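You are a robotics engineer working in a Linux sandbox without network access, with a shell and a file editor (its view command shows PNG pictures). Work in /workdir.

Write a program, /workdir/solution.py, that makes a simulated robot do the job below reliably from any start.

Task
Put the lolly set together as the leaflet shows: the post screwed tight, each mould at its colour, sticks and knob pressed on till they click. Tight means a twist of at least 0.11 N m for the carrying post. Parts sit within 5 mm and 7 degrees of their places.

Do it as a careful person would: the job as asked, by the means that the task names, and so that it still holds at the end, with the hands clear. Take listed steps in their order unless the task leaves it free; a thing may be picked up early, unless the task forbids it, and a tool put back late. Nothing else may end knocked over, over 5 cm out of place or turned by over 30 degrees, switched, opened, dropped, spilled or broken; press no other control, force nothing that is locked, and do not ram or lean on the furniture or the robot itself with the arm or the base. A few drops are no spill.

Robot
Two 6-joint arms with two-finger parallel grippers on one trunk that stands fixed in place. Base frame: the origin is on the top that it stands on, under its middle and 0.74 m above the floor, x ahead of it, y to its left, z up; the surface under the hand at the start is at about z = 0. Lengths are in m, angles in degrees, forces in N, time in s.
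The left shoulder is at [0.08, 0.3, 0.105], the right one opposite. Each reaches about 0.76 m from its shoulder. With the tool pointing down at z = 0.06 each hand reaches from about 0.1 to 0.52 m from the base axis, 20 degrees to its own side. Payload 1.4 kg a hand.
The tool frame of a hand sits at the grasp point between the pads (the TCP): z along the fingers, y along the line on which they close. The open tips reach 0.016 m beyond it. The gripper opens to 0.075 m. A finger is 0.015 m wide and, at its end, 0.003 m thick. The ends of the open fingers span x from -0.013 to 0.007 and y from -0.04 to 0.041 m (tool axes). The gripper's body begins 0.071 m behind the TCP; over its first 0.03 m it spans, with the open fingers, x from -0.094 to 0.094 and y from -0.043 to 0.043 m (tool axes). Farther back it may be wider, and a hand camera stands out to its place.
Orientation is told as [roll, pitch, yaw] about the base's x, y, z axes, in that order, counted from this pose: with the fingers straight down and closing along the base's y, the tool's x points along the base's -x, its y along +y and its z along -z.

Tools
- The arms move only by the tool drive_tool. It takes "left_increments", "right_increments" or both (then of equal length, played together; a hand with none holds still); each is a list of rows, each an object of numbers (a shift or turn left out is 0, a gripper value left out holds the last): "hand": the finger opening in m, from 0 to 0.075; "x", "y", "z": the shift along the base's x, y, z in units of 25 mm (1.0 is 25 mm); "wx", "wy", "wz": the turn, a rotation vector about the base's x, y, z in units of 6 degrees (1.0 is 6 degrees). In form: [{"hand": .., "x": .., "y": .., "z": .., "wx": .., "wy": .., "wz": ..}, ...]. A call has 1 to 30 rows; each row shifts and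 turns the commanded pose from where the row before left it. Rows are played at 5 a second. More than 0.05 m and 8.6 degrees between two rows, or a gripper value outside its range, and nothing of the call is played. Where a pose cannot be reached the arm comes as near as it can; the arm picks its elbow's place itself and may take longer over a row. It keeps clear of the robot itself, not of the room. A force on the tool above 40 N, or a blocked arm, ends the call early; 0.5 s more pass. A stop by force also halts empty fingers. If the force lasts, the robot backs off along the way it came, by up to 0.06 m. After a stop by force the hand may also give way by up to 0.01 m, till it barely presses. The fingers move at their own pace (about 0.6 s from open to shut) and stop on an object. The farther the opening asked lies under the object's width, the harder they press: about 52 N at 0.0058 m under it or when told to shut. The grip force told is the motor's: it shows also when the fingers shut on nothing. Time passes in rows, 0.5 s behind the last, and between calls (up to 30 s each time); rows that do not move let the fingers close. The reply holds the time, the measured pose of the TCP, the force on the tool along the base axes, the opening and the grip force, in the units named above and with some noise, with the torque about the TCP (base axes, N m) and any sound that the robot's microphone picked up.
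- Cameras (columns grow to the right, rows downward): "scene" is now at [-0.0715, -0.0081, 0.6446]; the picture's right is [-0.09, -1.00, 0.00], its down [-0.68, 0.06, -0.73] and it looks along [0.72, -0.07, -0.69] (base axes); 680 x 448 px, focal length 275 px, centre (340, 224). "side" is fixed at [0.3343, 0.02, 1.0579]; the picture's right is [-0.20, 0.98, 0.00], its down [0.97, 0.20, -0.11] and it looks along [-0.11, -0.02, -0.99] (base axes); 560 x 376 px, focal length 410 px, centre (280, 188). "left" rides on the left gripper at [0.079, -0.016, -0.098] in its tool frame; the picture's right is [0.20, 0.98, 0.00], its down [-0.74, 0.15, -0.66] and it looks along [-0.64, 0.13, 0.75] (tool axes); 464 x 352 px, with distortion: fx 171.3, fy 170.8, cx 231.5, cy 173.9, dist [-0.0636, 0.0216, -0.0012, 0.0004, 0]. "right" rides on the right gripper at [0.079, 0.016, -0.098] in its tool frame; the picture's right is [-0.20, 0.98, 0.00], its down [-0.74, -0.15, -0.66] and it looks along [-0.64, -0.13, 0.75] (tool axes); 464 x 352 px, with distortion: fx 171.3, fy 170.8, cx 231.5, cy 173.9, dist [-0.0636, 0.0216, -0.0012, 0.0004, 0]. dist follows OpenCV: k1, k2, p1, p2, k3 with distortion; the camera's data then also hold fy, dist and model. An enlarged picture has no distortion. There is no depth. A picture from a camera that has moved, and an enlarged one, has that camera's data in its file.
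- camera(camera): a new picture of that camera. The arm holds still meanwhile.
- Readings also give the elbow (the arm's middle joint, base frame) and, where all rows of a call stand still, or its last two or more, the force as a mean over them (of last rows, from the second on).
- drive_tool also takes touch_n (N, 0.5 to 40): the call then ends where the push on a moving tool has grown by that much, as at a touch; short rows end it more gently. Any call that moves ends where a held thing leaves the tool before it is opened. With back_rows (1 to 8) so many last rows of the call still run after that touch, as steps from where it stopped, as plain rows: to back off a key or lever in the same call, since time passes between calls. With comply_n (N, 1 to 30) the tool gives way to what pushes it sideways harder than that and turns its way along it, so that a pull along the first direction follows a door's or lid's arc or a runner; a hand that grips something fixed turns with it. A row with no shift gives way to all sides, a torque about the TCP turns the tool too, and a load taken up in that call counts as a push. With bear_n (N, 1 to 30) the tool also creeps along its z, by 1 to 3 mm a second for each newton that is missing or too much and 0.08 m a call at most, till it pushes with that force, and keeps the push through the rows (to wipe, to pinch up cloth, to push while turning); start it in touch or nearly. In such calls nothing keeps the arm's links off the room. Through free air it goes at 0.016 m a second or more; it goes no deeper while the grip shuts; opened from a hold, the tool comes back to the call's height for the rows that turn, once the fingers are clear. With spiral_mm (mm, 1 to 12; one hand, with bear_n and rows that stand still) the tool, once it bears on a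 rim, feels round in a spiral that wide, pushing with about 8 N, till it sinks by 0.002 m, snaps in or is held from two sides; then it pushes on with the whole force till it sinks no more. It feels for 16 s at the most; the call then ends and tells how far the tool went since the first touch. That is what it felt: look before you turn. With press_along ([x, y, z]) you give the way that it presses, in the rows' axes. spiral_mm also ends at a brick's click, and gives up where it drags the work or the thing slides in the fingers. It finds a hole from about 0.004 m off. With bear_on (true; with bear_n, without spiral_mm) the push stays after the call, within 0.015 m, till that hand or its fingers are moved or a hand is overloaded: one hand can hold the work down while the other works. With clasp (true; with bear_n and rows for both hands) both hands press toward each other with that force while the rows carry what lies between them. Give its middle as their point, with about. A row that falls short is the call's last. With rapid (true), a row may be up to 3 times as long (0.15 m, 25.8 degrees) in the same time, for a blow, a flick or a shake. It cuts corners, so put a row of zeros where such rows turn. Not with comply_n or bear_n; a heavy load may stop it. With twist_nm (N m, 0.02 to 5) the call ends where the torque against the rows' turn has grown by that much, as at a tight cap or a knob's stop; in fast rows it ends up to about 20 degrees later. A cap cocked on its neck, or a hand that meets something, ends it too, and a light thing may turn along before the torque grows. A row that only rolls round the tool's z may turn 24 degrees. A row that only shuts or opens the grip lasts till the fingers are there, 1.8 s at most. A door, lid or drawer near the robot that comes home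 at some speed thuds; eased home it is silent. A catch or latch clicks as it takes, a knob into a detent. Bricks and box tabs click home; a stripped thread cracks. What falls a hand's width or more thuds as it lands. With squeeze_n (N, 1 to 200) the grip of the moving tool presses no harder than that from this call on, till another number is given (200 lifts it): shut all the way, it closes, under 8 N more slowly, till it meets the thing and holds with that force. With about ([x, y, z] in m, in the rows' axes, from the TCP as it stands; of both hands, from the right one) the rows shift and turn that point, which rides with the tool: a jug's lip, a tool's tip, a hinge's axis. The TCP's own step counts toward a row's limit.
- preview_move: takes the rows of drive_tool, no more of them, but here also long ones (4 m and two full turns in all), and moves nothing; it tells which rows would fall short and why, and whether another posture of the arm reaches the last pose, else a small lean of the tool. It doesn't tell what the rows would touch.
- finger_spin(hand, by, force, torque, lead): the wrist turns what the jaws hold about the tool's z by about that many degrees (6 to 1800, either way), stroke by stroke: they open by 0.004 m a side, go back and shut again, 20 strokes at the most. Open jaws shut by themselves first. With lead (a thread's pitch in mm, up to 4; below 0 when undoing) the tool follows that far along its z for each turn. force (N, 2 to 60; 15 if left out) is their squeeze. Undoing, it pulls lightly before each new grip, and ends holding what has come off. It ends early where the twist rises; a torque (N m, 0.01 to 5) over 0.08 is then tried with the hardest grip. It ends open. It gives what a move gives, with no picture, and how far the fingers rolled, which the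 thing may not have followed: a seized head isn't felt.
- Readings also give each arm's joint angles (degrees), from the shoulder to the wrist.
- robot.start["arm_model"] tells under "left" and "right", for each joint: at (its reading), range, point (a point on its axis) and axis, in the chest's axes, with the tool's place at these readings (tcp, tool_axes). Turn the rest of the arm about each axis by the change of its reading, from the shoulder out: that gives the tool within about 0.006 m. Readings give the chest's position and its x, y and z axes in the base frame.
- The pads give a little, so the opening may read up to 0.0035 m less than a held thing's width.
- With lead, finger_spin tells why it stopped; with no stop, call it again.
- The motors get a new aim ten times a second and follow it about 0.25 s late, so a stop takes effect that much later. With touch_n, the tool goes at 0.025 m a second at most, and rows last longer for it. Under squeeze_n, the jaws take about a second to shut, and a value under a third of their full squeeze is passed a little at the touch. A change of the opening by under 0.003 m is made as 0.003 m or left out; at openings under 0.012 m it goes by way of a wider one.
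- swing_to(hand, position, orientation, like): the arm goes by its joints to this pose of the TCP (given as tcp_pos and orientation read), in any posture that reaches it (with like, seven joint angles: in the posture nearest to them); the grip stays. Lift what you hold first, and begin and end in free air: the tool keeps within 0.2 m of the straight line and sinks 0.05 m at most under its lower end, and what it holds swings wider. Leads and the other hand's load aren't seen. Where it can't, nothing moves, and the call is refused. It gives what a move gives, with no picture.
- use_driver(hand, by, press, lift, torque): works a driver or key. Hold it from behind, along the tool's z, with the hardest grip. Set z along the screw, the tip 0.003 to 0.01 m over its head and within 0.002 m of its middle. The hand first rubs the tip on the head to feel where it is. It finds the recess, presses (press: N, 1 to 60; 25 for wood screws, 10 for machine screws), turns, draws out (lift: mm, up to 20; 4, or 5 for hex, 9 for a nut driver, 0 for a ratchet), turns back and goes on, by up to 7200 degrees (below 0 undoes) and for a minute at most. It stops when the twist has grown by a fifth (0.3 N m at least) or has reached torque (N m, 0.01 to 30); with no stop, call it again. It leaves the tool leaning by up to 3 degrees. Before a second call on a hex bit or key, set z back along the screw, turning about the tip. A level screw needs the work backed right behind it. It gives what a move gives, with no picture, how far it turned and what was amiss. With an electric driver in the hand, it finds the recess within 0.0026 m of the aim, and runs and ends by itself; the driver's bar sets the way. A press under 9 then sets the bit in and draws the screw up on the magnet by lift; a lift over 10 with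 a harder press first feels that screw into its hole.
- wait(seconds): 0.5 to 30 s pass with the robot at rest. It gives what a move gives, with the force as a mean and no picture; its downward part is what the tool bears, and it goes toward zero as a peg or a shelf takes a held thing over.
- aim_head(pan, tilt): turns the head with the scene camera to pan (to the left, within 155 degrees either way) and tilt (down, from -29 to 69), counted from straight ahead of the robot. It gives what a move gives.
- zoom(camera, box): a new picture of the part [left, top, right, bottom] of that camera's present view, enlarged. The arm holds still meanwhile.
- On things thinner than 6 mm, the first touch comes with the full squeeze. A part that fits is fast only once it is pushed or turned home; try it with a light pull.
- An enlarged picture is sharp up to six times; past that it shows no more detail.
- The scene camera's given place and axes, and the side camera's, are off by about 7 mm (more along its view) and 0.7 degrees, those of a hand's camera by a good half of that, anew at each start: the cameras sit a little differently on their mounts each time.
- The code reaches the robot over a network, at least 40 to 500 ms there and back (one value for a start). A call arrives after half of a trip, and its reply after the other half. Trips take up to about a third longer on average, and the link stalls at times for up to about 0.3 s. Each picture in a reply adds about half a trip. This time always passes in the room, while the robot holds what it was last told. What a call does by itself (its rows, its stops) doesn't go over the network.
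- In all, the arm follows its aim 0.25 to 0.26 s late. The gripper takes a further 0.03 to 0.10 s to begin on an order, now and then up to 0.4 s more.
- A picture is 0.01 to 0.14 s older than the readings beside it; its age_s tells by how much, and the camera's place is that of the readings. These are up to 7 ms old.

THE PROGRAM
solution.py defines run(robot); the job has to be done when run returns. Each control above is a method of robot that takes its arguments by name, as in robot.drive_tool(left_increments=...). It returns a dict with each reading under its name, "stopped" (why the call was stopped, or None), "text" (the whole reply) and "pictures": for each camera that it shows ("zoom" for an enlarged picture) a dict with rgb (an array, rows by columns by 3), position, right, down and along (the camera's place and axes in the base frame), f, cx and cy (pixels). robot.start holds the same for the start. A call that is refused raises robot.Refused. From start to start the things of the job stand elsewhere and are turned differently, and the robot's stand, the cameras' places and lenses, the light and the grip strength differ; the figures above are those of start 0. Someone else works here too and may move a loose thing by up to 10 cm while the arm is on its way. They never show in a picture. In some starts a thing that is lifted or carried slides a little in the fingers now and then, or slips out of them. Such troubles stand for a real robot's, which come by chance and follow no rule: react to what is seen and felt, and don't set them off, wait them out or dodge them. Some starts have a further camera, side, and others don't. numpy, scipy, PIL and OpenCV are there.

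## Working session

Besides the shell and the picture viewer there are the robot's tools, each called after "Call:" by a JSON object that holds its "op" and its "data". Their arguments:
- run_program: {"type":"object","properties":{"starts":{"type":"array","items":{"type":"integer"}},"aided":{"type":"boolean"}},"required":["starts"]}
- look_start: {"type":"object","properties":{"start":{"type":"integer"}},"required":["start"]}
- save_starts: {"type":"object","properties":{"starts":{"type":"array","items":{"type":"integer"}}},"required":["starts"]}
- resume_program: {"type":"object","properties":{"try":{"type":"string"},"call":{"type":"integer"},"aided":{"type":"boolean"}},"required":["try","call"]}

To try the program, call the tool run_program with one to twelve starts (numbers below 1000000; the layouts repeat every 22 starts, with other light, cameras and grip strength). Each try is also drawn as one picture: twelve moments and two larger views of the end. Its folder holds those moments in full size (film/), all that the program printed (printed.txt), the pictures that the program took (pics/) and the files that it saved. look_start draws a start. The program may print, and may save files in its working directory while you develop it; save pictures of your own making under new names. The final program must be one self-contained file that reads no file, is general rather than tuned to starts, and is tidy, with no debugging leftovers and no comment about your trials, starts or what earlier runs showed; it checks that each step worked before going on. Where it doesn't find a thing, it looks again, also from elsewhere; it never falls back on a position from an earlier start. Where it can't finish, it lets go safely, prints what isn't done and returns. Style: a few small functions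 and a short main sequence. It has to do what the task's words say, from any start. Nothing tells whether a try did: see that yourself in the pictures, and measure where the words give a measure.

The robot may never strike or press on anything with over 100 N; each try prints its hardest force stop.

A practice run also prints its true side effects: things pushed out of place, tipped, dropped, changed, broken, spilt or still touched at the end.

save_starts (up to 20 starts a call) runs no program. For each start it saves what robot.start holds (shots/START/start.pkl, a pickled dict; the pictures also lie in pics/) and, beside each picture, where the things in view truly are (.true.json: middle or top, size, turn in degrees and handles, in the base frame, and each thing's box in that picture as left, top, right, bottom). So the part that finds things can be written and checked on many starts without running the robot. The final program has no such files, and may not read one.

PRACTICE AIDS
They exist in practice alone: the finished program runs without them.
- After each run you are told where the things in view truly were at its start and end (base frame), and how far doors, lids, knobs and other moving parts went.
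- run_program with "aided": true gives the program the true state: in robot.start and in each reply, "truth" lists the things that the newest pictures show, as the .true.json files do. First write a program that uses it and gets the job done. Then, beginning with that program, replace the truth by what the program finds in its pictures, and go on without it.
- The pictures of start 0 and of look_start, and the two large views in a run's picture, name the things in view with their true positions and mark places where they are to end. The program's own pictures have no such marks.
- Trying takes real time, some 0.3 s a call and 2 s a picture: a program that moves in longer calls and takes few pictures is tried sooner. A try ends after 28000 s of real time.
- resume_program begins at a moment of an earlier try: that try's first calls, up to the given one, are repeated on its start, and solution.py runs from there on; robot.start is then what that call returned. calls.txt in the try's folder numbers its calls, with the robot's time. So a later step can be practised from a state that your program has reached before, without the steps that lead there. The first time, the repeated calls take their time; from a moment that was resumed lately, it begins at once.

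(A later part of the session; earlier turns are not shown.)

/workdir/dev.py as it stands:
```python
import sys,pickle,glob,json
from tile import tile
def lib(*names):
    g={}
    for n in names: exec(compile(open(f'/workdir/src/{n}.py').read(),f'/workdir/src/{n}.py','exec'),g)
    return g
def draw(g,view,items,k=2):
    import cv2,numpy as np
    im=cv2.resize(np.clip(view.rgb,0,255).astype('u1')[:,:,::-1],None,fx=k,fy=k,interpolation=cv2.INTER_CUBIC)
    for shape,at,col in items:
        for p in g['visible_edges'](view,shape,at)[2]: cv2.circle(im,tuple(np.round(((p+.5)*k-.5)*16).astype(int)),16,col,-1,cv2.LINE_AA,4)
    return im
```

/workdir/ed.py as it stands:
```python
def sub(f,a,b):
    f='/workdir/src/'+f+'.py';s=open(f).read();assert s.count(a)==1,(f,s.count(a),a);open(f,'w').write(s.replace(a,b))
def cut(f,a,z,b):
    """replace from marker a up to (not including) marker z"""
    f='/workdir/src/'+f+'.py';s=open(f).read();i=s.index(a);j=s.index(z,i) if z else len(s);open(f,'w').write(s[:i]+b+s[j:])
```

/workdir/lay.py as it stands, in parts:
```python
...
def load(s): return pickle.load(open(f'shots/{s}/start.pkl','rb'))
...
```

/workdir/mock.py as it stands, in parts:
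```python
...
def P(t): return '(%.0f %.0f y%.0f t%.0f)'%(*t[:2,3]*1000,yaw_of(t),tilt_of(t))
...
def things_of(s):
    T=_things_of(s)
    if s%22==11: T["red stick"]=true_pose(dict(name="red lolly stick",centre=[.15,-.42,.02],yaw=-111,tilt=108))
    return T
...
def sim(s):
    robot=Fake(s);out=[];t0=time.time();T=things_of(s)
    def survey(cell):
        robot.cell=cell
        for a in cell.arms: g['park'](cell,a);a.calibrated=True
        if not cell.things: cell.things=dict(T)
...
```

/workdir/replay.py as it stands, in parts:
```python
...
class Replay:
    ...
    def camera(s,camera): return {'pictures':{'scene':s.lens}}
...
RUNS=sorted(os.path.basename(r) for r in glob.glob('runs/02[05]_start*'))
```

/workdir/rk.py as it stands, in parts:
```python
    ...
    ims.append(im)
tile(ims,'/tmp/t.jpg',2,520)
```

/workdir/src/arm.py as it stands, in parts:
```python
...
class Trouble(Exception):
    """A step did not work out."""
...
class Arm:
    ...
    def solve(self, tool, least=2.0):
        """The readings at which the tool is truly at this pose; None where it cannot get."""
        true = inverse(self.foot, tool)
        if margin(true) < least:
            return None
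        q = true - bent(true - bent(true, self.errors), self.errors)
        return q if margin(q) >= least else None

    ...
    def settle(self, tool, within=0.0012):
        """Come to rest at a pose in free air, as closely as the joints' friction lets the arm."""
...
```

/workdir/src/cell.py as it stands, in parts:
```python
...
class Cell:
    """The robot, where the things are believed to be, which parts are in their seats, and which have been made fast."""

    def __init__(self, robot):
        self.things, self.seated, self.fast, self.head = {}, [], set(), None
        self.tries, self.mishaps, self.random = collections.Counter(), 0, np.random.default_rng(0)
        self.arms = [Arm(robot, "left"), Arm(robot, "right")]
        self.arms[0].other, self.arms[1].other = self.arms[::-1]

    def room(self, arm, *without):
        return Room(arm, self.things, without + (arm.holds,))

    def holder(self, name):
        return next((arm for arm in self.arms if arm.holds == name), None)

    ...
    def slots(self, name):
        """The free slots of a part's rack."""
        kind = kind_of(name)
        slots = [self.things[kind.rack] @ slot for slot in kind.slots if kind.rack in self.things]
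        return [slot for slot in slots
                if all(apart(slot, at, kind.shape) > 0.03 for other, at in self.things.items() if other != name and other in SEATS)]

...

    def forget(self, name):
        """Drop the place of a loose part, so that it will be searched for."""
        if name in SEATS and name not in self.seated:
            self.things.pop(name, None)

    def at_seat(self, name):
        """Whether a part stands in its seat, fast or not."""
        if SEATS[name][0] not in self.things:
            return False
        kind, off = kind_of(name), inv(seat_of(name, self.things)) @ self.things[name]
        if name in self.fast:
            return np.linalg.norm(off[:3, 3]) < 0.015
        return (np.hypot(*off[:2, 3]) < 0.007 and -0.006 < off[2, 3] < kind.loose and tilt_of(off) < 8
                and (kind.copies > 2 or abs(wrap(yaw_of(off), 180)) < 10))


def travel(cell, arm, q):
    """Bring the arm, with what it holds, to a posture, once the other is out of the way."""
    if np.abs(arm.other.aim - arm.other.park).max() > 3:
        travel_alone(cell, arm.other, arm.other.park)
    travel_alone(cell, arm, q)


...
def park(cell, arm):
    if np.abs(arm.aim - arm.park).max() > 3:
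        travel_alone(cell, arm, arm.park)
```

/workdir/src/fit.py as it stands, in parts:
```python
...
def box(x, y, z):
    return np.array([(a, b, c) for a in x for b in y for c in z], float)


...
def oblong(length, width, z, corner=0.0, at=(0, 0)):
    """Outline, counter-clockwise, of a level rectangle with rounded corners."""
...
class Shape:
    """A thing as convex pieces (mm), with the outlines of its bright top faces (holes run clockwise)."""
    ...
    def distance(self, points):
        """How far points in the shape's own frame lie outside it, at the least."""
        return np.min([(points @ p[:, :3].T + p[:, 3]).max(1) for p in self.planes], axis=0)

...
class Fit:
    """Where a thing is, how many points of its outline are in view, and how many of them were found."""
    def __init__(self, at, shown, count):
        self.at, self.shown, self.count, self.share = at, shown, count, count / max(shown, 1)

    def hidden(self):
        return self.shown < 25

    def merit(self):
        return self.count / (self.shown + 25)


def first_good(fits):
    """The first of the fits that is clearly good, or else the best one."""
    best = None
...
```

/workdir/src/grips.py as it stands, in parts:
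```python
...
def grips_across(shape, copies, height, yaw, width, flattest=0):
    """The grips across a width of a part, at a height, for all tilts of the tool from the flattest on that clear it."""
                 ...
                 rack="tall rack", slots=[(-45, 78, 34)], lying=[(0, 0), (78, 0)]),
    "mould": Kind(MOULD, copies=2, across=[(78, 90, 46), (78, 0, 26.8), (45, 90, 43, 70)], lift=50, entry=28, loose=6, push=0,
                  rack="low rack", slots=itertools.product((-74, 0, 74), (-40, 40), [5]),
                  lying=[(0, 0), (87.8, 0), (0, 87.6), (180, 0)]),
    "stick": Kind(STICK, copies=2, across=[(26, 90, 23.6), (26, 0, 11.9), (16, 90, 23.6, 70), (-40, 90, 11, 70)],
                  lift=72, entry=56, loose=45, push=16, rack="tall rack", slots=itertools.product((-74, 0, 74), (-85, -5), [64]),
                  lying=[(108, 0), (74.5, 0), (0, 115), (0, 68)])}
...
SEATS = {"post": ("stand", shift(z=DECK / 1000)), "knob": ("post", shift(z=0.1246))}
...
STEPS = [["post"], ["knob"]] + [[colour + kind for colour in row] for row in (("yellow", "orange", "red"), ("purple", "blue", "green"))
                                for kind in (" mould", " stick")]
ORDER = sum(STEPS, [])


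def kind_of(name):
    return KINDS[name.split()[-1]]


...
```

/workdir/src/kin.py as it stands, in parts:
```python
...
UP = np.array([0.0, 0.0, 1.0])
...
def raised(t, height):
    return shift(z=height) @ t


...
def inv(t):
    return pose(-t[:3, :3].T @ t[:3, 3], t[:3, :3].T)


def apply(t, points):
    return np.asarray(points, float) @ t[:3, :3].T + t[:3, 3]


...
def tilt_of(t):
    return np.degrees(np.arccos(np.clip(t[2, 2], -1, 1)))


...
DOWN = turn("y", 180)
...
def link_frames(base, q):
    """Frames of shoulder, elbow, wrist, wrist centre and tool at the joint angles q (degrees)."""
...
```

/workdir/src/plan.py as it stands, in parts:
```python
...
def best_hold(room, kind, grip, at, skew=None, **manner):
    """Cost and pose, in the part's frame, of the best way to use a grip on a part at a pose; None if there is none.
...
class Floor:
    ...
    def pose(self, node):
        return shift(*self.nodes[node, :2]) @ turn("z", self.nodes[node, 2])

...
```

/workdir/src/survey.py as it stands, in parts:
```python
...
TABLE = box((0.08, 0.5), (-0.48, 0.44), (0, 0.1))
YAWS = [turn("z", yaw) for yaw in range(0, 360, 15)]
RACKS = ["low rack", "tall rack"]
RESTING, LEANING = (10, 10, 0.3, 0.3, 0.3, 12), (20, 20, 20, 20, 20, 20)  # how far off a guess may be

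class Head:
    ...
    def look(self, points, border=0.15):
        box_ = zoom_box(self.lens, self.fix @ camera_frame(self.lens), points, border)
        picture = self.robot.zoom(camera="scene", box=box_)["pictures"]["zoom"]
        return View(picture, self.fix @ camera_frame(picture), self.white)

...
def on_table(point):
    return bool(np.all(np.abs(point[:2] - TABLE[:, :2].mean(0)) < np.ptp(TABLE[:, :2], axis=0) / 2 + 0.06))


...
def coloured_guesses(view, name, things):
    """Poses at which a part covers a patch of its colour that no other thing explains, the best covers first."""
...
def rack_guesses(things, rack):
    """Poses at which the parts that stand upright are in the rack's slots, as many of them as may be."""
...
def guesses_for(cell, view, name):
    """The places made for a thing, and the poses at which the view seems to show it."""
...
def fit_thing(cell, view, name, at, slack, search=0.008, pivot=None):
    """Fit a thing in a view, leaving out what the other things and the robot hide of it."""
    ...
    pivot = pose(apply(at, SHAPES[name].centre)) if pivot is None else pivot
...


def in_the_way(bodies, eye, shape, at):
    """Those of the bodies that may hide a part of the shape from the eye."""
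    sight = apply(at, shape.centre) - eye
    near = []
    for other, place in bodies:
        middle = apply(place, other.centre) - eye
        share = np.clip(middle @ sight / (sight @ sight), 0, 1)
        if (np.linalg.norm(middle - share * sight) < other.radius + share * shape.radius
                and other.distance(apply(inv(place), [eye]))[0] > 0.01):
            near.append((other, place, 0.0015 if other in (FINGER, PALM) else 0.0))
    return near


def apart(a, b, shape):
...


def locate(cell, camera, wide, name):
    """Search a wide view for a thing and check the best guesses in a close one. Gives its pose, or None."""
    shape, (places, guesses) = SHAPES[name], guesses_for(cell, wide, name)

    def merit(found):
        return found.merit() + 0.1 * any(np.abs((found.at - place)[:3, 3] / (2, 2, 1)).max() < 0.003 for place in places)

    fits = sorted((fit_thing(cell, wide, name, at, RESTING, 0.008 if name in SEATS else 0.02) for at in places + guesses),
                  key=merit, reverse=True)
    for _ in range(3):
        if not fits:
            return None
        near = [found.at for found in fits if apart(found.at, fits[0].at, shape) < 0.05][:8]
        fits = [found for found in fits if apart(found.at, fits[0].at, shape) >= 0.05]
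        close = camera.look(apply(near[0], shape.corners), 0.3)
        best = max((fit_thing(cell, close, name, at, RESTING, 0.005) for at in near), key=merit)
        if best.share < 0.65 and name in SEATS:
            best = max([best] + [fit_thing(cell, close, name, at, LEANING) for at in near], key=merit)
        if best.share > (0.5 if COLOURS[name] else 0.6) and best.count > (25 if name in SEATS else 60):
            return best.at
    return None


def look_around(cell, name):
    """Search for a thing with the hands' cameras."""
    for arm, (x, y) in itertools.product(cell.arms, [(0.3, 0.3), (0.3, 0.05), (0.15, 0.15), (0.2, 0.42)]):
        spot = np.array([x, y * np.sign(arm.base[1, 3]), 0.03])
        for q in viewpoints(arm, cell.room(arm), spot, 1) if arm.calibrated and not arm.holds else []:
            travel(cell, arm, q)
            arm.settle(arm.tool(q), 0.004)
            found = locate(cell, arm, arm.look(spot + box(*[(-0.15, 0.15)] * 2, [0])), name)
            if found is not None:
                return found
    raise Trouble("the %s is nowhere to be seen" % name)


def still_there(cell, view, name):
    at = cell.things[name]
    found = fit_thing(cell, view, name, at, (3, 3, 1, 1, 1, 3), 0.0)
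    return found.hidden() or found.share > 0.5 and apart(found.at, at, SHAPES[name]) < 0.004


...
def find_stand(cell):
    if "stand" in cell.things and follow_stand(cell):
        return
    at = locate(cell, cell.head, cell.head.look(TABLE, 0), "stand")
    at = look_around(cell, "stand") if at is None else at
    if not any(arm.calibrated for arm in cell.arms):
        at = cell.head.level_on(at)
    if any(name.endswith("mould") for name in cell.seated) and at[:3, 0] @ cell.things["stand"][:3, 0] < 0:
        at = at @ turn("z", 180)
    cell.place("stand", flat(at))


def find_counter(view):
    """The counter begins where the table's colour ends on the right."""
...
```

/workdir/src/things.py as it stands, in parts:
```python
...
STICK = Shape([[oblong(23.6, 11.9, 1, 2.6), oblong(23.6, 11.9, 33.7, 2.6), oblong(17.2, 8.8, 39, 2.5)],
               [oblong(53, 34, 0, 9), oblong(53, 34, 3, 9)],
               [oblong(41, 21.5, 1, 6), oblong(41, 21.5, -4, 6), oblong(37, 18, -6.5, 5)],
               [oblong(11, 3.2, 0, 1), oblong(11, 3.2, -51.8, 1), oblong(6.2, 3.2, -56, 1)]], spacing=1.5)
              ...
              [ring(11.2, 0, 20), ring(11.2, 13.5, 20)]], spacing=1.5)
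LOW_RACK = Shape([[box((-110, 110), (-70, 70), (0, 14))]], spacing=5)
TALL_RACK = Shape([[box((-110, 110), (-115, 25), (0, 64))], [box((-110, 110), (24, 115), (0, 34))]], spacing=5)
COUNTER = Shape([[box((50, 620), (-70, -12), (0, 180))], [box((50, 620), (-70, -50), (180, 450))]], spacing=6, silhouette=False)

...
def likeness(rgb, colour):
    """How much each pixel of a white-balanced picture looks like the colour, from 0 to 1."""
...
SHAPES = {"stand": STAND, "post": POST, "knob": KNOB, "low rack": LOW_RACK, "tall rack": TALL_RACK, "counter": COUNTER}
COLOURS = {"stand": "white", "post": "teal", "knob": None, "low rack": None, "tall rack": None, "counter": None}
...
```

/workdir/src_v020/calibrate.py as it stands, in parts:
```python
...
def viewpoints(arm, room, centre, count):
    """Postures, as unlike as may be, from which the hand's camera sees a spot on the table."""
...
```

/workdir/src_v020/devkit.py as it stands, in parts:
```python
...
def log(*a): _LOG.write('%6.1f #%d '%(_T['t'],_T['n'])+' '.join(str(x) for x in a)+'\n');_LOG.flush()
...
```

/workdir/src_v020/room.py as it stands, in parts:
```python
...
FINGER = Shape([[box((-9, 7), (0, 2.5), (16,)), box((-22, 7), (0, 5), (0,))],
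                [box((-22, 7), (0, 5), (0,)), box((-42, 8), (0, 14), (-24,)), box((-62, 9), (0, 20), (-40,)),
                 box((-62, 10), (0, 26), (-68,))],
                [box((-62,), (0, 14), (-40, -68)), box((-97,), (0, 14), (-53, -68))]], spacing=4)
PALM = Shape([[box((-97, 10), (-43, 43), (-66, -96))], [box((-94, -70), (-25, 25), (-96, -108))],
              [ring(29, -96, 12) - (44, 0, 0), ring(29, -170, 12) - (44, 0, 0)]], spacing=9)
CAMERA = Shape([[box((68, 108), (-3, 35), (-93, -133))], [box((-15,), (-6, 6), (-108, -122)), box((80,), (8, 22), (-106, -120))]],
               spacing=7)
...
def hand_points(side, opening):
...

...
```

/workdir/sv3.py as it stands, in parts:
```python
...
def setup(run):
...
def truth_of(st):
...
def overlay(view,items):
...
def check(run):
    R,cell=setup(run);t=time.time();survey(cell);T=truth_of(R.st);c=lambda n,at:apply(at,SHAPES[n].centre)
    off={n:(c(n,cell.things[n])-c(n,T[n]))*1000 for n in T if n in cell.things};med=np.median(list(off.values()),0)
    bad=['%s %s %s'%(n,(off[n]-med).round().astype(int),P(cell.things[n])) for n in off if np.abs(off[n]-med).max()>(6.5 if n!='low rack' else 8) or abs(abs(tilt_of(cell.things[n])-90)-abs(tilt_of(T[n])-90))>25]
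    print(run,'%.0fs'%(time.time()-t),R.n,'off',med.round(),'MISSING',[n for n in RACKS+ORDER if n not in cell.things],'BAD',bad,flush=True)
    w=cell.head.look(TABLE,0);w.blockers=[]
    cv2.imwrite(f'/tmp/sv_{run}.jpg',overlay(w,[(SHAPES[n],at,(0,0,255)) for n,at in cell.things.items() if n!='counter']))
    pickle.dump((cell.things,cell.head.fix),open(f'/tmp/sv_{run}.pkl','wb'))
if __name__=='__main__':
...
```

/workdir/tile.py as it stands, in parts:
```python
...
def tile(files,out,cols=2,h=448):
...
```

```bash
cd /workdir && cat > fl2.py <<'EOF'
from mock import *
np.set_printoptions(precision=0,suppress=True,linewidth=200)
def feats(arm,q,op=.03):
    fr=link_frames(arm.base,q);pts=apply(fr[-1],hand_points(arm.side,op))
    loc=apply(inv(arm.base),pts)*1000;r=np.hypot(loc[:,0],loc[:,1])
    cyl=np.where(loc[:,2]>145,np.hypot(np.maximum(r-55,0),loc[:,2]-145),r-55).min()
    plate=np.linalg.norm(np.maximum(np.abs(loc-(0,0,3))-(36,100,3),0),axis=1).min()
    up=apply(inv(fr[0]),pts)*1000;ud=np.linalg.norm(np.c_[up[:,:2],up[:,2]-np.clip(up[:,2],0,264)],axis=1).min()
    return np.array([cyl,plate,ud])
if __name__=='__main__':
  wide=list(grips_across(STICK,2,1.5,90,53,50));print(len(wide))
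  for s in map(int,sys.argv[1:]):
    cell=Cell(types.SimpleNamespace(start=load(s)));cell.things=things_of(s);arm=cell.arms[1]
    name=next(n for n,t in cell.things.items() if 'stick' in n and tilt_of(t)>30);at=cell.things[name];kind=kind_of(name);room=cell.room(arm,name);R=[]
    turned = [UP * t for t in (-12, 12, -24, 24)];leaning = [UP * t + at[:3, 0] * lean for t in (-12, 0, 12) for lean in (-28, -18, 18, 28)]
    for grip in kind.grips+wide:
        for k,skew in enumerate([None]+turned+leaning):
            b=best_hold(room,kind,grip,at,skew)
            if b:
                tool=at@b[1];q=[arm.solve(raised(tool,h)) for h in (0,.02,.04)];f=np.min([feats(arm,x) for x in q],0)
                R.append(((f-(10,25,45)).min(),'w%.0f'%(grip.width*1000),k,'cost %.1f'%b[0],'tilt%.0f'%tilt_of(tool@DOWN),q[0],f))
    print('L',s,len(R),P(at),'rack',P(cell.things['tall rack']))
    for r in sorted(R,key=lambda r:-r[0])[:7]: print('  ',*r[1:])
EOF
(python fl2.py 3 5 >/tmp/a.txt & python fl2.py 11 13 > /tmp/b.txt; wait); cat /tmp/a.txt /tmp/b.txt
```

```text
36
L 3 3 (244 -406 y-11 t108) rack (370 -261 y-88 t0)
   w10 14 cost 2.2 tilt38 [-47. -36. 152.  36. -27. -42.] [20. 43. 60.]
   w10 13 cost 1.1 tilt38 [-38. -44. 156.  33. -16. -38.] [12. 40. 53.]
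   w10 13 cost 1.5 tilt48 [-49. -53. 163.  30. -29. -44.] [14. 13. 53.]
L 5 31 (142 -410 y-118 t108) rack (320 -315 y-90 t0)
   w11 4 cost 2.1 tilt28 [-59. -32. 149.  45. -22. -52.] [31. 58. 70.]
   w11 4 cost 1.4 tilt28 [-60. -33. 148.  48. -22. -52.] [29. 66. 68.]
   w11 4 cost 1.1 tilt38 [-71. -37. 152.  48. -34. -61.] [29. 40. 66.]
   w11 4 cost 1.1 tilt18 [-79. -33. 152.  56. -17. 105.] [23. 52. 59.]
   w11 4 cost 0.9 tilt23 [-85. -33. 154.  55. -22. 100.] [23. 46. 58.]
   w10 13 cost 2.1 tilt12 [-52. -19. 139.  64.  12.  54.] [43. 37. 79.]
   w10 14 cost 0.9 tilt8 [-58. -29. 144.  60.   7.  48.] [30. 36. 67.]
36
L 11 66 (142 -417 y-111 t108) rack (320 -315 y-90 t0)
   w11 4 cost 1.5 tilt28 [-60. -30. 146.  50. -25. -61.] [47. 66. 85.]
   w11 4 cost 1.3 tilt8 [-68. -27. 146.  58.  -7. 109.] [40. 62. 76.]
   w11 4 cost 0.9 tilt18 [-79. -28. 150.  55. -17.  98.] [40. 52. 75.]
   w11 4 cost 0.9 tilt23 [-85. -27. 151.  54. -23.  92.] [40. 46. 75.]
   w11 4 cost 1.2 tilt38 [-71. -32. 150.  50. -36. -70.] [46. 41. 81.]
   w53 4 cost 1.2 tilt18 [-59. -32. 149.  55. -16. -61.] [29. 38. 65.]
   w53 4 cost 1.0 tilt8 [-49. -26. 146.  55.  -6. -52.] [31. 38. 73.]
L 13 117 (139 -420 y-104 t108) rack (317 -298 y-89 t0)
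   w11 4 cost 2.0 tilt18 [-51. -24. 142.  53. -15. -60.] [58. 74. 97.]
   w11 4 cost 1.0 tilt28 [-62. -27. 145.  53. -26. -69.] [55. 69. 91.]
   w11 4 cost 1.5 tilt2 [-59. -23. 142.  62.   2. 111.] [51. 67. 87.]
   w11 4 cost 1.9 tilt28 [-60. -26. 146.  50. -26. -68.] [58. 62. 93.]
   w11 4 cost 1.3 tilt8 [-69. -25. 145.  59.  -7. 101.] [51. 60. 86.]
   w11 4 cost 1.6 tilt18 [-80. -24. 148.  56. -18.  90.] [51. 51. 86.]
   w11 2 cost 1.1 tilt28 [-60. -32. 148.  49. -23. -55.] [35. 66. 74.]
```

```bash
cd /workdir && python - <<'EOF'
import glob,re,numpy as np
for f in sorted(glob.glob('runs/02[05]_start*/log.txt')):
    L=open(f).read().split('\n');ev=[];down=[]
    for i,l in enumerate(L):
        if '> INSERT' in l or '> SET_DOWN' in l:
            name=l.split(':')[-1].strip()
            for m in L[i+1:i+8]:
                if 'fit hand' in m and name in m:
                    v=[float(x) for x in re.search(r'moved \[(.*?)\]',m).group(1).replace('|','').split()]
                    if np.linalg.norm(v[:3])>2.2 or np.linalg.norm(v[3:])>3: ev.append('%s %.0fmm %.0fdeg'%(name,np.linalg.norm(v[:3]),np.linalg.norm(v[3:])))
                    break
        if '> LET_GO' in l and 'knob' in l and 'push -2' in L[i-2]: down.append(float(re.search(r'\[(.*?)\|',L[i-1]).group(1).split()[2]))
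    print(f[5:16],ev[:6],'down',down)
EOF
```

```text
020_start0/ [] down []
020_start10 ['post 2mm 0deg'] down [0.4]
020_start12 [] down []
020_start2/ [] down []
020_start3/ ['red mould 5mm 9deg'] down [0.7, -0.2, 0.1]
020_start4/ [] down [-0.4, 0.5, -0.1, 0.4, -0.1]
020_start5/ ['yellow mould 4mm 1deg'] down []
020_start7/ [] down [7.0, -3.1, 0.3, -0.0, 0.2]
025_start23 ['orange mould 5mm 4deg', 'red mould 0mm 4deg', 'green mould 3mm 2deg'] down [0.2, 0.1, -0.2]
025_start24 [] down [-0.0, 0.5, 0.7, -0.0]
025_start25 [] down []
025_start26 [] down [1.7, -0.1, 0.9, 0.5, 0.7, 0.1, 0.2]
025_start27 [] down [0.5, -0.2]
025_start29 ['orange mould 6mm 9deg', 'blue mould 6mm 9deg', 'green mould 5mm 1deg', 'green mould 4mm 1deg', 'green mould 6mm 5deg', 'green mould 6mm 5deg'] down [0.2, 0.1, 0.6, 0.1]
025_start30 [] down [-0.3, -0.2, 0.2, -0.1, 0.4, -0.1, 0.1]
025_start33 ['yellow mould 3mm 3deg'] down [16.6]
025_start34 [] down [0.3, -0.2]
025_start35 [] down []
025_start36 [] down [0.1, 9.0]
025_start44 [] down [1.3, -0.0, 0.1, 0.1, 0.1]
```

```bash
cd /workdir && cp -r src src_v025 && cat > p26.py <<'EOF'
from ed import *
# ---- things
sub('things','''LOW_RACK = Shape([[box((-110, 110), (-70, 70), (0, 14))]], spacing=5)
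TALL_RACK = Shape([[box((-110, 110), (-115, 25), (0, 64))], [box((-110, 110), (24, 115), (0, 34))]], spacing=5)
''','''MOULD_SLOTS = [(x, y, 5) for x in (-74, 0, 74) for y in (-40, 40)]
STICK_SLOTS = [(x, y, 64) for x in (-74, 0, 74) for y in (-85, -5)]
LOW_RACK = Shape([[box((-110, 110), (-70, 70), (0, 14))]],
                 [oblong(220, 140, 14)] + [oblong(44.5, 25.5, 14, at=p)[::-1] for p in MOULD_SLOTS],
                 spacing=4, silhouette=False)
TALL_RACK = Shape([[box((-110, 110), (-115, 25), (0, 64))], [box((-110, 110), (24, 115), (0, 34))]],
                  [oblong(220, 140, 64, at=(0, -45)), oblong(220, 90, 34, at=(0, 70))]
                  + [oblong(42, 22.5, 64, at=p)[::-1] for p in STICK_SLOTS], spacing=4, silhouette=False)
''')
sub('grips','slots=itertools.product((-74, 0, 74), (-40, 40), [5])','slots=MOULD_SLOTS')
sub('grips','slots=itertools.product((-74, 0, 74), (-85, -5), [64])','slots=STICK_SLOTS')
sub('grips','entry=28, loose=6,','entry=28, loose=4,')
EOF
python p26.py; cat > rk2.py <<'EOF'
from sv3 import *
ims=[]
for run in sys.argv[1:]:
    R,cell=setup(run);find_stand(cell);wide=cell.head.look(TABLE,0);out=[]
    for name in ORDER:
        if kind_of(name).copies==2:
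            for at in coloured_guesses(wide,name,cell.things)[:1]: cell.things[name]=fit_thing(cell,wide,name,at,RESTING).at
    for name in RACKS:
        G=rack_guesses(cell.things,name);close=cell.head.look(apply(G[0],SHAPES[name].corners),.1)
        for at in G:
            a=fit_thing(cell,wide,name,at,RESTING,.008);b=fit_thing(cell,close,name,a.at,RESTING,.005)
            out.append('%s %.2f/%d %.2f/%d d%.1f'%(name[0],a.share,a.count,b.share,b.count,apart(at,b.at,SHAPES[name])*1000))
    print(run,' | '.join(out),flush=True)
EOF
R=($(python -c "from replay import *;print(*RUNS)")); (python rk2.py ${R[@]:0:10} > /tmp/a.txt & python rk2.py ${R[@]:10} > /tmp/b.txt; wait); cat /tmp/a.txt /tmp/b.txt
```

```text
020_start0 l 0.98/232 0.96/230 d7.5 | l 0.98/232 0.96/230 d7.5 | t 0.86/244 0.93/262 d0.2 | t 0.56/192 0.72/192 d0.3
020_start10 l 0.99/225 0.97/222 d6.8 | l 0.99/225 0.97/222 d6.8 | t 0.59/178 0.52/166 d5.5 | t 0.80/200 0.99/181 d0.2
020_start12 l 0.97/217 0.97/215 d6.3 | l 0.97/217 0.97/215 d6.3 | t 0.88/249 0.94/265 d0.4 | t 0.58/200 0.72/190 d0.4
020_start2 l 1.00/227 0.98/225 d6.6 | l 1.00/227 0.98/225 d6.6 | t 0.55/171 0.54/167 d0.5 | t 0.88/217 0.96/179 d0.4
020_start3 l 0.99/230 1.00/232 d5.6 | l 0.99/230 1.00/232 d5.6 | t 0.61/197 0.60/193 d0.2 | t 0.92/260 0.98/209 d0.2
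020_start4 l 0.98/222 0.96/217 d4.6 | l 0.98/222 0.96/217 d4.6 | t 0.86/213 0.93/231 d0.4 | t 0.54/160 0.64/160 d0.4
020_start5 l 0.98/245 0.98/245 d5.7 | l 0.98/245 0.98/245 d5.7 | t 0.68/199 0.66/195 d0.5 | t 0.88/249 0.96/202 d0.5
020_start7 l 1.00/265 0.97/259 d6.9 | l 1.00/265 0.97/259 d6.9 | t 0.53/159 0.56/171 d0.4 | t 0.87/218 0.96/181 d0.3
025_start23 l 0.99/230 0.99/228 d5.8 | l 0.99/230 0.99/228 d5.8 | t 0.81/204 0.94/237 d0.6 | t 0.48/151 0.69/161 d0.6
025_start24 l 0.99/227 0.99/224 d6.6 | l 0.99/227 0.99/224 d6.6 | t 0.50/152 0.53/160 d0.4 | t 0.84/209 0.94/174 d0.3
025_start25 l 0.99/231 0.99/230 d6.4 | l 0.99/231 0.99/230 d6.4 | t 0.56/193 0.59/202 d0.4 | t 0.88/247 0.96/206 d0.4
025_start26 l 0.97/221 0.96/218 d7.3 | l 0.97/221 0.96/218 d7.3 | t 0.92/231 0.94/234 d0.3 | t 0.60/178 0.71/177 d0.4
025_start27 l 0.98/247 0.97/245 d5.1 | l 0.98/247 0.97/245 d5.1 | t 0.89/252 0.94/266 d0.3 | t 0.72/212 0.75/197 d0.4
025_start29 l 0.99/264 0.97/260 d7.4 | l 0.99/264 0.97/260 d7.4 | t 0.80/199 0.94/234 d0.5 | t 0.48/144 0.67/160 d0.6
025_start30 l 0.99/264 0.98/260 d7.0 | l 0.99/264 0.98/260 d7.0 | t 0.56/166 0.54/160 d0.6 | t 0.90/225 0.95/196 d0.5
025_start33 l 0.98/258 0.98/257 d5.6 | l 0.98/258 0.98/257 d5.6 | t 0.82/234 0.92/262 d0.4 | t 0.63/193 0.72/190 d0.3
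025_start34 l 0.97/212 0.97/212 d6.5 | l 0.97/212 0.97/212 d6.5 | t 0.83/234 0.93/264 d0.5 | t 0.49/168 0.72/190 d0.5
025_start35 l 0.99/244 0.99/243 d5.4 | l 0.99/244 0.99/243 d5.4 | t 0.89/253 0.93/266 d0.4 | t 0.63/190 0.75/196 d0.5
025_start36 l 0.98/225 0.97/227 d6.2 | l 0.98/225 0.97/227 d6.2 | t 0.58/199 0.58/199 d0.4 | t 0.86/244 0.95/202 d0.5
025_start44 l 0.99/225 1.00/227 d5.7 | l 0.99/225 1.00/227 d5.7 | t 0.53/182 0.59/202 d0.2 | t 0.86/242 0.97/208 d0.2
```

```bash
cd /workdir && cat > p27.py <<'EOF'
from ed import *
# ---- fit
sub('fit','''    def merit(self):
        return self.count / (self.shown + 25)
''','''    def merit(self):
        return self.count / (self.shown + 25) + self.bonus

    def sure(self):
        return self.share > 0.78 - 2 * self.bonus
''')
sub('fit','''        self.at, self.shown, self.count, self.share = at, shown, count, count / max(shown, 1)
''','''        self.at, self.shown, self.count, self.share = at, shown, count, count / max(shown, 1)
        self.bonus = 0.0  # for a thing in a place that is made for it
''')
# ---- survey
sub('survey','''    return bool(np.all(np.abs(point[:2] - TABLE[:, :2].mean(0)) < np.ptp(TABLE[:, :2], axis=0) / 2 + 0.06))''',
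'''    return -0.05 < point[0] < 0.52 and abs(point[1]) < 0.54''')
sub('survey','''        if (np.linalg.norm(middle - share * sight) < other.radius + share * shape.radius
                and other.distance(apply(inv(place), [eye]))[0] > 0.01):
            near.append((other, place, 0.0015 if other in (FINGER, PALM) else 0.0))
''','''        if np.linalg.norm(middle - share * sight) < other.radius + share * shape.radius:
            close = other.distance(apply(inv(place), [eye]))[0] < 0.04
            if not (close and other is CAMERA):
                near.append((other, place, 0.0015 if other in (FINGER, PALM) else 0.003 * close))
''')
cut('survey','def locate(','def still_there(','''def locate(cell, camera, wide, name):
    """Search a wide view for a thing and check the best guesses in close ones. Gives the best fit, or None."""
    shape, (places, guesses) = SHAPES[name], guesses_for(cell, wide, name)

    def ranked(view, poses, slack, search):
        fits = [fit_thing(cell, view, name, at, slack, search) for at in poses]
        for found in fits:
            found.bonus = 0.1 * any(np.abs((found.at - place)[:3, 3] / (2, 2, 1)).max() < 0.003 for place in places)
        fits = [found for found in fits if apply(found.at, shape.corners)[:, 2].min() > -0.006 or name == "stand"]
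        return sorted(fits, key=Fit.merit, reverse=True)

    rough, checked = ranked(wide, places + guesses, RESTING, 0.008 if name in SEATS else 0.02), []
    for _ in range(3):
        if not rough or any(found.sure() for found in checked):
            break
        near = [found.at for found in rough if apart(found.at, rough[0].at, shape) < 0.05][:8]
        rough = [found for found in rough if apart(found.at, rough[0].at, shape) >= 0.05]
        close = camera.look(apply(near[0], shape.corners), 0.3 if name in SEATS else 0.1)
        fits = ranked(close, near, RESTING, 0.005)
        if name in SEATS and not any(found.sure() for found in fits):
            fits += ranked(close, near, LEANING, 0.008)
        checked += [found for found in fits if found.share > 0.5 and found.count > (25 if name in SEATS else 110)]
    return max(checked, key=Fit.merit, default=None)


def look_around(cell, name, best=None):
    """Search for a thing with the hands' cameras, first where it seems to be, and give its pose."""
    spots = [cell.things[name][:2, 3]] if name in cell.things else []
    spots += [(x, y * side) for side in (-1, 1) for x, y in ((0.3, 0.3), (0.3, 0.05), (0.15, 0.15), (0.15, 0.42))]
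    for k, spot in enumerate(spots):
        arm, centre = cell.arms[int(spot[1] < 0)], np.r_[spot, 0.03]
        for q in viewpoints(arm, cell.room(arm), centre, 1 if k else 3) if arm.calibrated and not arm.holds else []:
            travel(cell, arm, q)
            arm.settle(arm.tool(q), 0.004)
            found = locate(cell, arm, arm.look(centre + box(*[(-0.15, 0.15)] * 2, [0])), name)
            best = max(filter(None, (best, found)), key=Fit.merit, default=None)
            if best and best.sure():
                return best.at
    if best is None:
        raise Trouble("the %s is nowhere to be seen" % name)
    return best.at


''')
sub('survey','''    at = locate(cell, cell.head, cell.head.look(TABLE, 0), "stand")
    at = look_around(cell, "stand") if at is None else at
''','''    found = locate(cell, cell.head, cell.head.look(TABLE, 0), "stand")
    at = found.at if found else look_around(cell, "stand")
''')
cut('survey','def survey(',None,'''def find_racks(cell, wide, racks, parts):
    """Find racks by the parts that stand in their slots, and keep those parts' places as first guesses."""
    for name in parts:
        if kind_of(name).copies == 2 and kind_of(name).rack in racks:
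            others = {other: at for other, at in cell.things.items() if other not in RACKS}
            for at in coloured_guesses(wide, name, others)[:1]:
                cell.things[name] = fit_thing(cell, wide, name, at, RESTING).at
    for name in racks:
        cell.note_found(name, locate(cell, cell.head, wide, name))
    for name in [name for name in parts if name in cell.things]:
        at = cell.things.pop(name)
        cell.things.update({name: slot for slot in cell.slots(name) if apart(slot, at, SHAPES[name]) < 0.015})


def survey(cell):
    """Park the arms and bring the places of all things up to date, as far as the scene camera shows them."""
    for arm in cell.arms:
        park(cell, arm)
    find_stand(cell)
    if cell.seated:
        close = cell.head.look(apply(cell.things["stand"], box((-0.11, 0.11), (-0.07, 0.07), (0, 0.2))), 0)
        cell.seated = [name for name in cell.seated if still_there(cell, close, name)]
    wide, before = cell.head.look(TABLE, 0), cell.things
    if "counter" not in before:
        before["counter"] = find_counter(wide)
    lost = [name for name in RACKS + ORDER if name not in cell.seated and not cell.holder(name)
            and (name in cell.doubts or not still_there(cell, wide, name))]
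    parts = [name for name in lost if name in SEATS]
    cell.things = {name: at for name, at in before.items() if name not in parts}
    find_racks(cell, wide, [name for name in lost if name in RACKS], parts)
    for name in parts:
        cell.note_found(name, locate(cell, cell.head, wide, name))
    for name in [name for name in parts if name in cell.doubts and len(parts) > 1]:
        cell.note_found(name, locate(cell, cell.head, wide, name))
    cell.things = {**before, **cell.things}
''')
sub('survey','RACKS = ["low rack", "tall rack"]\n','')
sub('grips','ORDER = sum(STEPS, [])\n','ORDER = sum(STEPS, [])\nRACKS = ["low rack", "tall rack"]\n')
# ---- cell
sub('cell','''    """The robot, where the things are believed to be, which parts are in their seats, and which have been made fast."""
''','''    """The robot, where the things are believed to be, which parts are in their seats, and which have been made fast.

    doubts holds the things that are still to be found for sure, each with its best fit so far."""
''')
sub('cell','''        self.tries, self.mishaps''','''        self.doubts = dict.fromkeys(RACKS + ORDER)
        self.tries, self.mishaps''')
cut('cell','    def forget(','    def at_seat(','''    def note_found(self, name, found):
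        self.doubts[name] = found
        if found:
            self.things[name] = found.at
            if found.sure():
                del self.doubts[name]

''')
sub('cell','''        if SEATS[name][0] not in self.things:
            return False
''','''        if name in self.doubts:
            return False
''')
EOF
python p27.py; grep -n "forget" src/{skills,main,survey,plan}.py
R=($(python -c "from replay import *;print(*RUNS)")); sed -i "s/'BAD',bad,flush/'BAD',bad,'DOUBT',{n:f and round(f.share,2) for n,f in cell.doubts.items()},flush/" sv3.py; (python sv3.py ${R[@]:0:10} > /tmp/a.txt 2>&1 & python sv3.py ${R[@]:10} > /tmp/b.txt 2>&1; wait); cat /tmp/a.txt /tmp/b.txt | cut -c1-250
```

```text
src/skills.py:15:            cell.forget(name)
src/main.py:25:            cell.forget(name)
020_start0 24s 24 off [10. 16. -0.] MISSING [] BAD ['blue mould [ 27  11 -28] (391 181 25 y112 t96)'] DOUBT {'blue mould': np.float64(0.67)}
020_start10 22s 21 off [-6. 10. -0.] MISSING [] BAD [] DOUBT {}
020_start12 21s 21 off [ 7.  3. -0.] MISSING [] BAD [] DOUBT {}
020_start2 22s 21 off [ 3.  6. -0.] MISSING [] BAD [] DOUBT {}
020_start3 29s 26 off [-22.  -1.  -0.] MISSING [] BAD ['red mould [7 0 0] (376 264 5 y-95 t0)', 'yellow mould [8 0 0] (382 338 5 y-95 t0)', 'green mould [7 1 0] (297 271 5 y-95 t0)', 'purple mould [8 1 0] (302 345 5 y-95 t0)', 'knob [-163  380  -26] 
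020_start4 23s 21 off [-7.  3. -0.] MISSING [] BAD [] DOUBT {}
020_start5 28s 29 off [-6. -2. -0.] MISSING [] BAD ['red stick [ 13 -12  -7] (150 -423 14 y-127 t84)'] DOUBT {'red stick': np.float64(0.61), 'blue mould': None}
020_start7 27s 26 off [ 5.  4. -0.] MISSING [] BAD ['red mould [-8  1  0] (385 231 5 y101 t0)', 'yellow mould [-8  1  0] (370 304 5 y101 t0)', 'green mould [-8  0  0] (306 215 5 y101 t0)', 'purple mould [-10  -1   0] (269 373 -0 y129 t0)'] DOUBT {'gr
025_start23 21s 21 off [ 2.  3. -0.] MISSING [] BAD [] DOUBT {}
025_start24 21s 21 off [-2. -4. -0.] MISSING [] BAD [] DOUBT {}
025_start25 22s 21 off [ 3. -4. -0.] MISSING [] BAD [] DOUBT {}
025_start26 21s 21 off [ 2. -2. -0.] MISSING [] BAD [] DOUBT {}
025_start27 27s 30 off [-7. -7. -0.] MISSING ['red stick'] BAD [] DOUBT {'orange mould': None, 'red stick': None}
025_start29 22s 21 off [ 4. -1. -0.] MISSING [] BAD [] DOUBT {}
025_start30 22s 21 off [ -9. -10.  -0.] MISSING [] BAD [] DOUBT {}
025_start33 28s 26 off [-0. -1. -0.] MISSING ['red stick'] BAD [] DOUBT {'red stick': None}
025_start34 21s 21 off [ 4.  0. -0.] MISSING [] BAD [] DOUBT {}
025_start35 26s 26 off [-6.  0. -0.] MISSING [] BAD ['red stick [ 15 -12  -9] (149 -430 12 y-117 t81)'] DOUBT {'red stick': np.float64(0.61)}
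025_start36 21s 21 off [19.  0. -0.] MISSING [] BAD [] DOUBT {}
025_start44 21s 21 off [10.  7. -0.] MISSING [] BAD [] DOUBT {}
```

```bash
cd /workdir && cat > sv4.py <<'EOF'
from sv3 import *
ims=[]
for arg in sys.argv[1:]:
    run,name=arg.split(':');name=name.replace('_',' ');R,cell=setup(run);things,cell.head.fix=pickle.load(open(f'/tmp/sv_{run}.pkl','rb'));cell.things=dict(things);cell.things.pop(name,None)
    T=truth_of(R.st);slots=cell.slots(name);wide=cell.head.look(TABLE,0)
    at=min(slots,key=lambda s:apart(s,T[name],SHAPES[name])) if slots else T[name]
    close=cell.head.look(apply(at,SHAPES[name].corners),.3);a=fit_thing(cell,wide,name,at,RESTING,.008);b=fit_thing(cell,close,name,a.at,RESTING,.005)
    print(arg,P(T[name]),'slot',P(at),'wide %.2f %s'%(a.share,P(a.at)),'close %.2f %s'%(b.share,P(b.at)))
    im=overlay(close,[(SHAPES[name],at,(255,0,0)),(SHAPES[name],b.at,(0,0,255))])
    ims+=[im,cv2.cvtColor((close.likeness(COLOURS[name] or 'white')*255).astype('u1'),cv2.COLOR_GRAY2BGR)]
tile(ims,'/tmp/t.jpg',4,230)
EOF
grep "start7\|start3 " /tmp/a.txt | cut -c 240-; python sv4.py 020_start0:blue_mould 020_start3:knob 020_start5:blue_mould 025_start27:orange_mould 020_start7:green_mould
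```

```text
 380  -26] (283 162 25 y-97 t78)'] DOUBT {'knob': np.float64(0.52)}
 DOUBT {'green mould': None}
020_start0:blue_mould (395 171 5 y-90 t0) slot (404 187 5 y90 t0) wide 0.44 (406 187 5 y90 t0) close 0.93 (404 186 5 y90 t0)
020_start3:knob (447 -214 34 y-88 t0) slot (424 -216 34 y-89 t0) wide 0.60 (424 -215 34 y-89 t0) close 0.95 (424 -216 34 y-90 t0)
020_start5:blue_mould (343 95 5 y-92 t0) slot (338 92 5 y-92 t0) wide 0.48 (340 93 5 y-90 t0) close 0.93 (338 92 5 y-92 t0)
025_start27:orange_mould (263 97 5 y-92 t0) slot (258 91 5 y-92 t0) wide 0.48 (255 89 5 y-93 t0) close 0.88 (258 91 5 y-92 t0)
020_start7:green_mould (309 212 5 y-80 t0) slot (306 215 5 y101 t0) wide 0.48 (303 216 5 y100 t0) close 0.79 (306 215 5 y101 t0)
```

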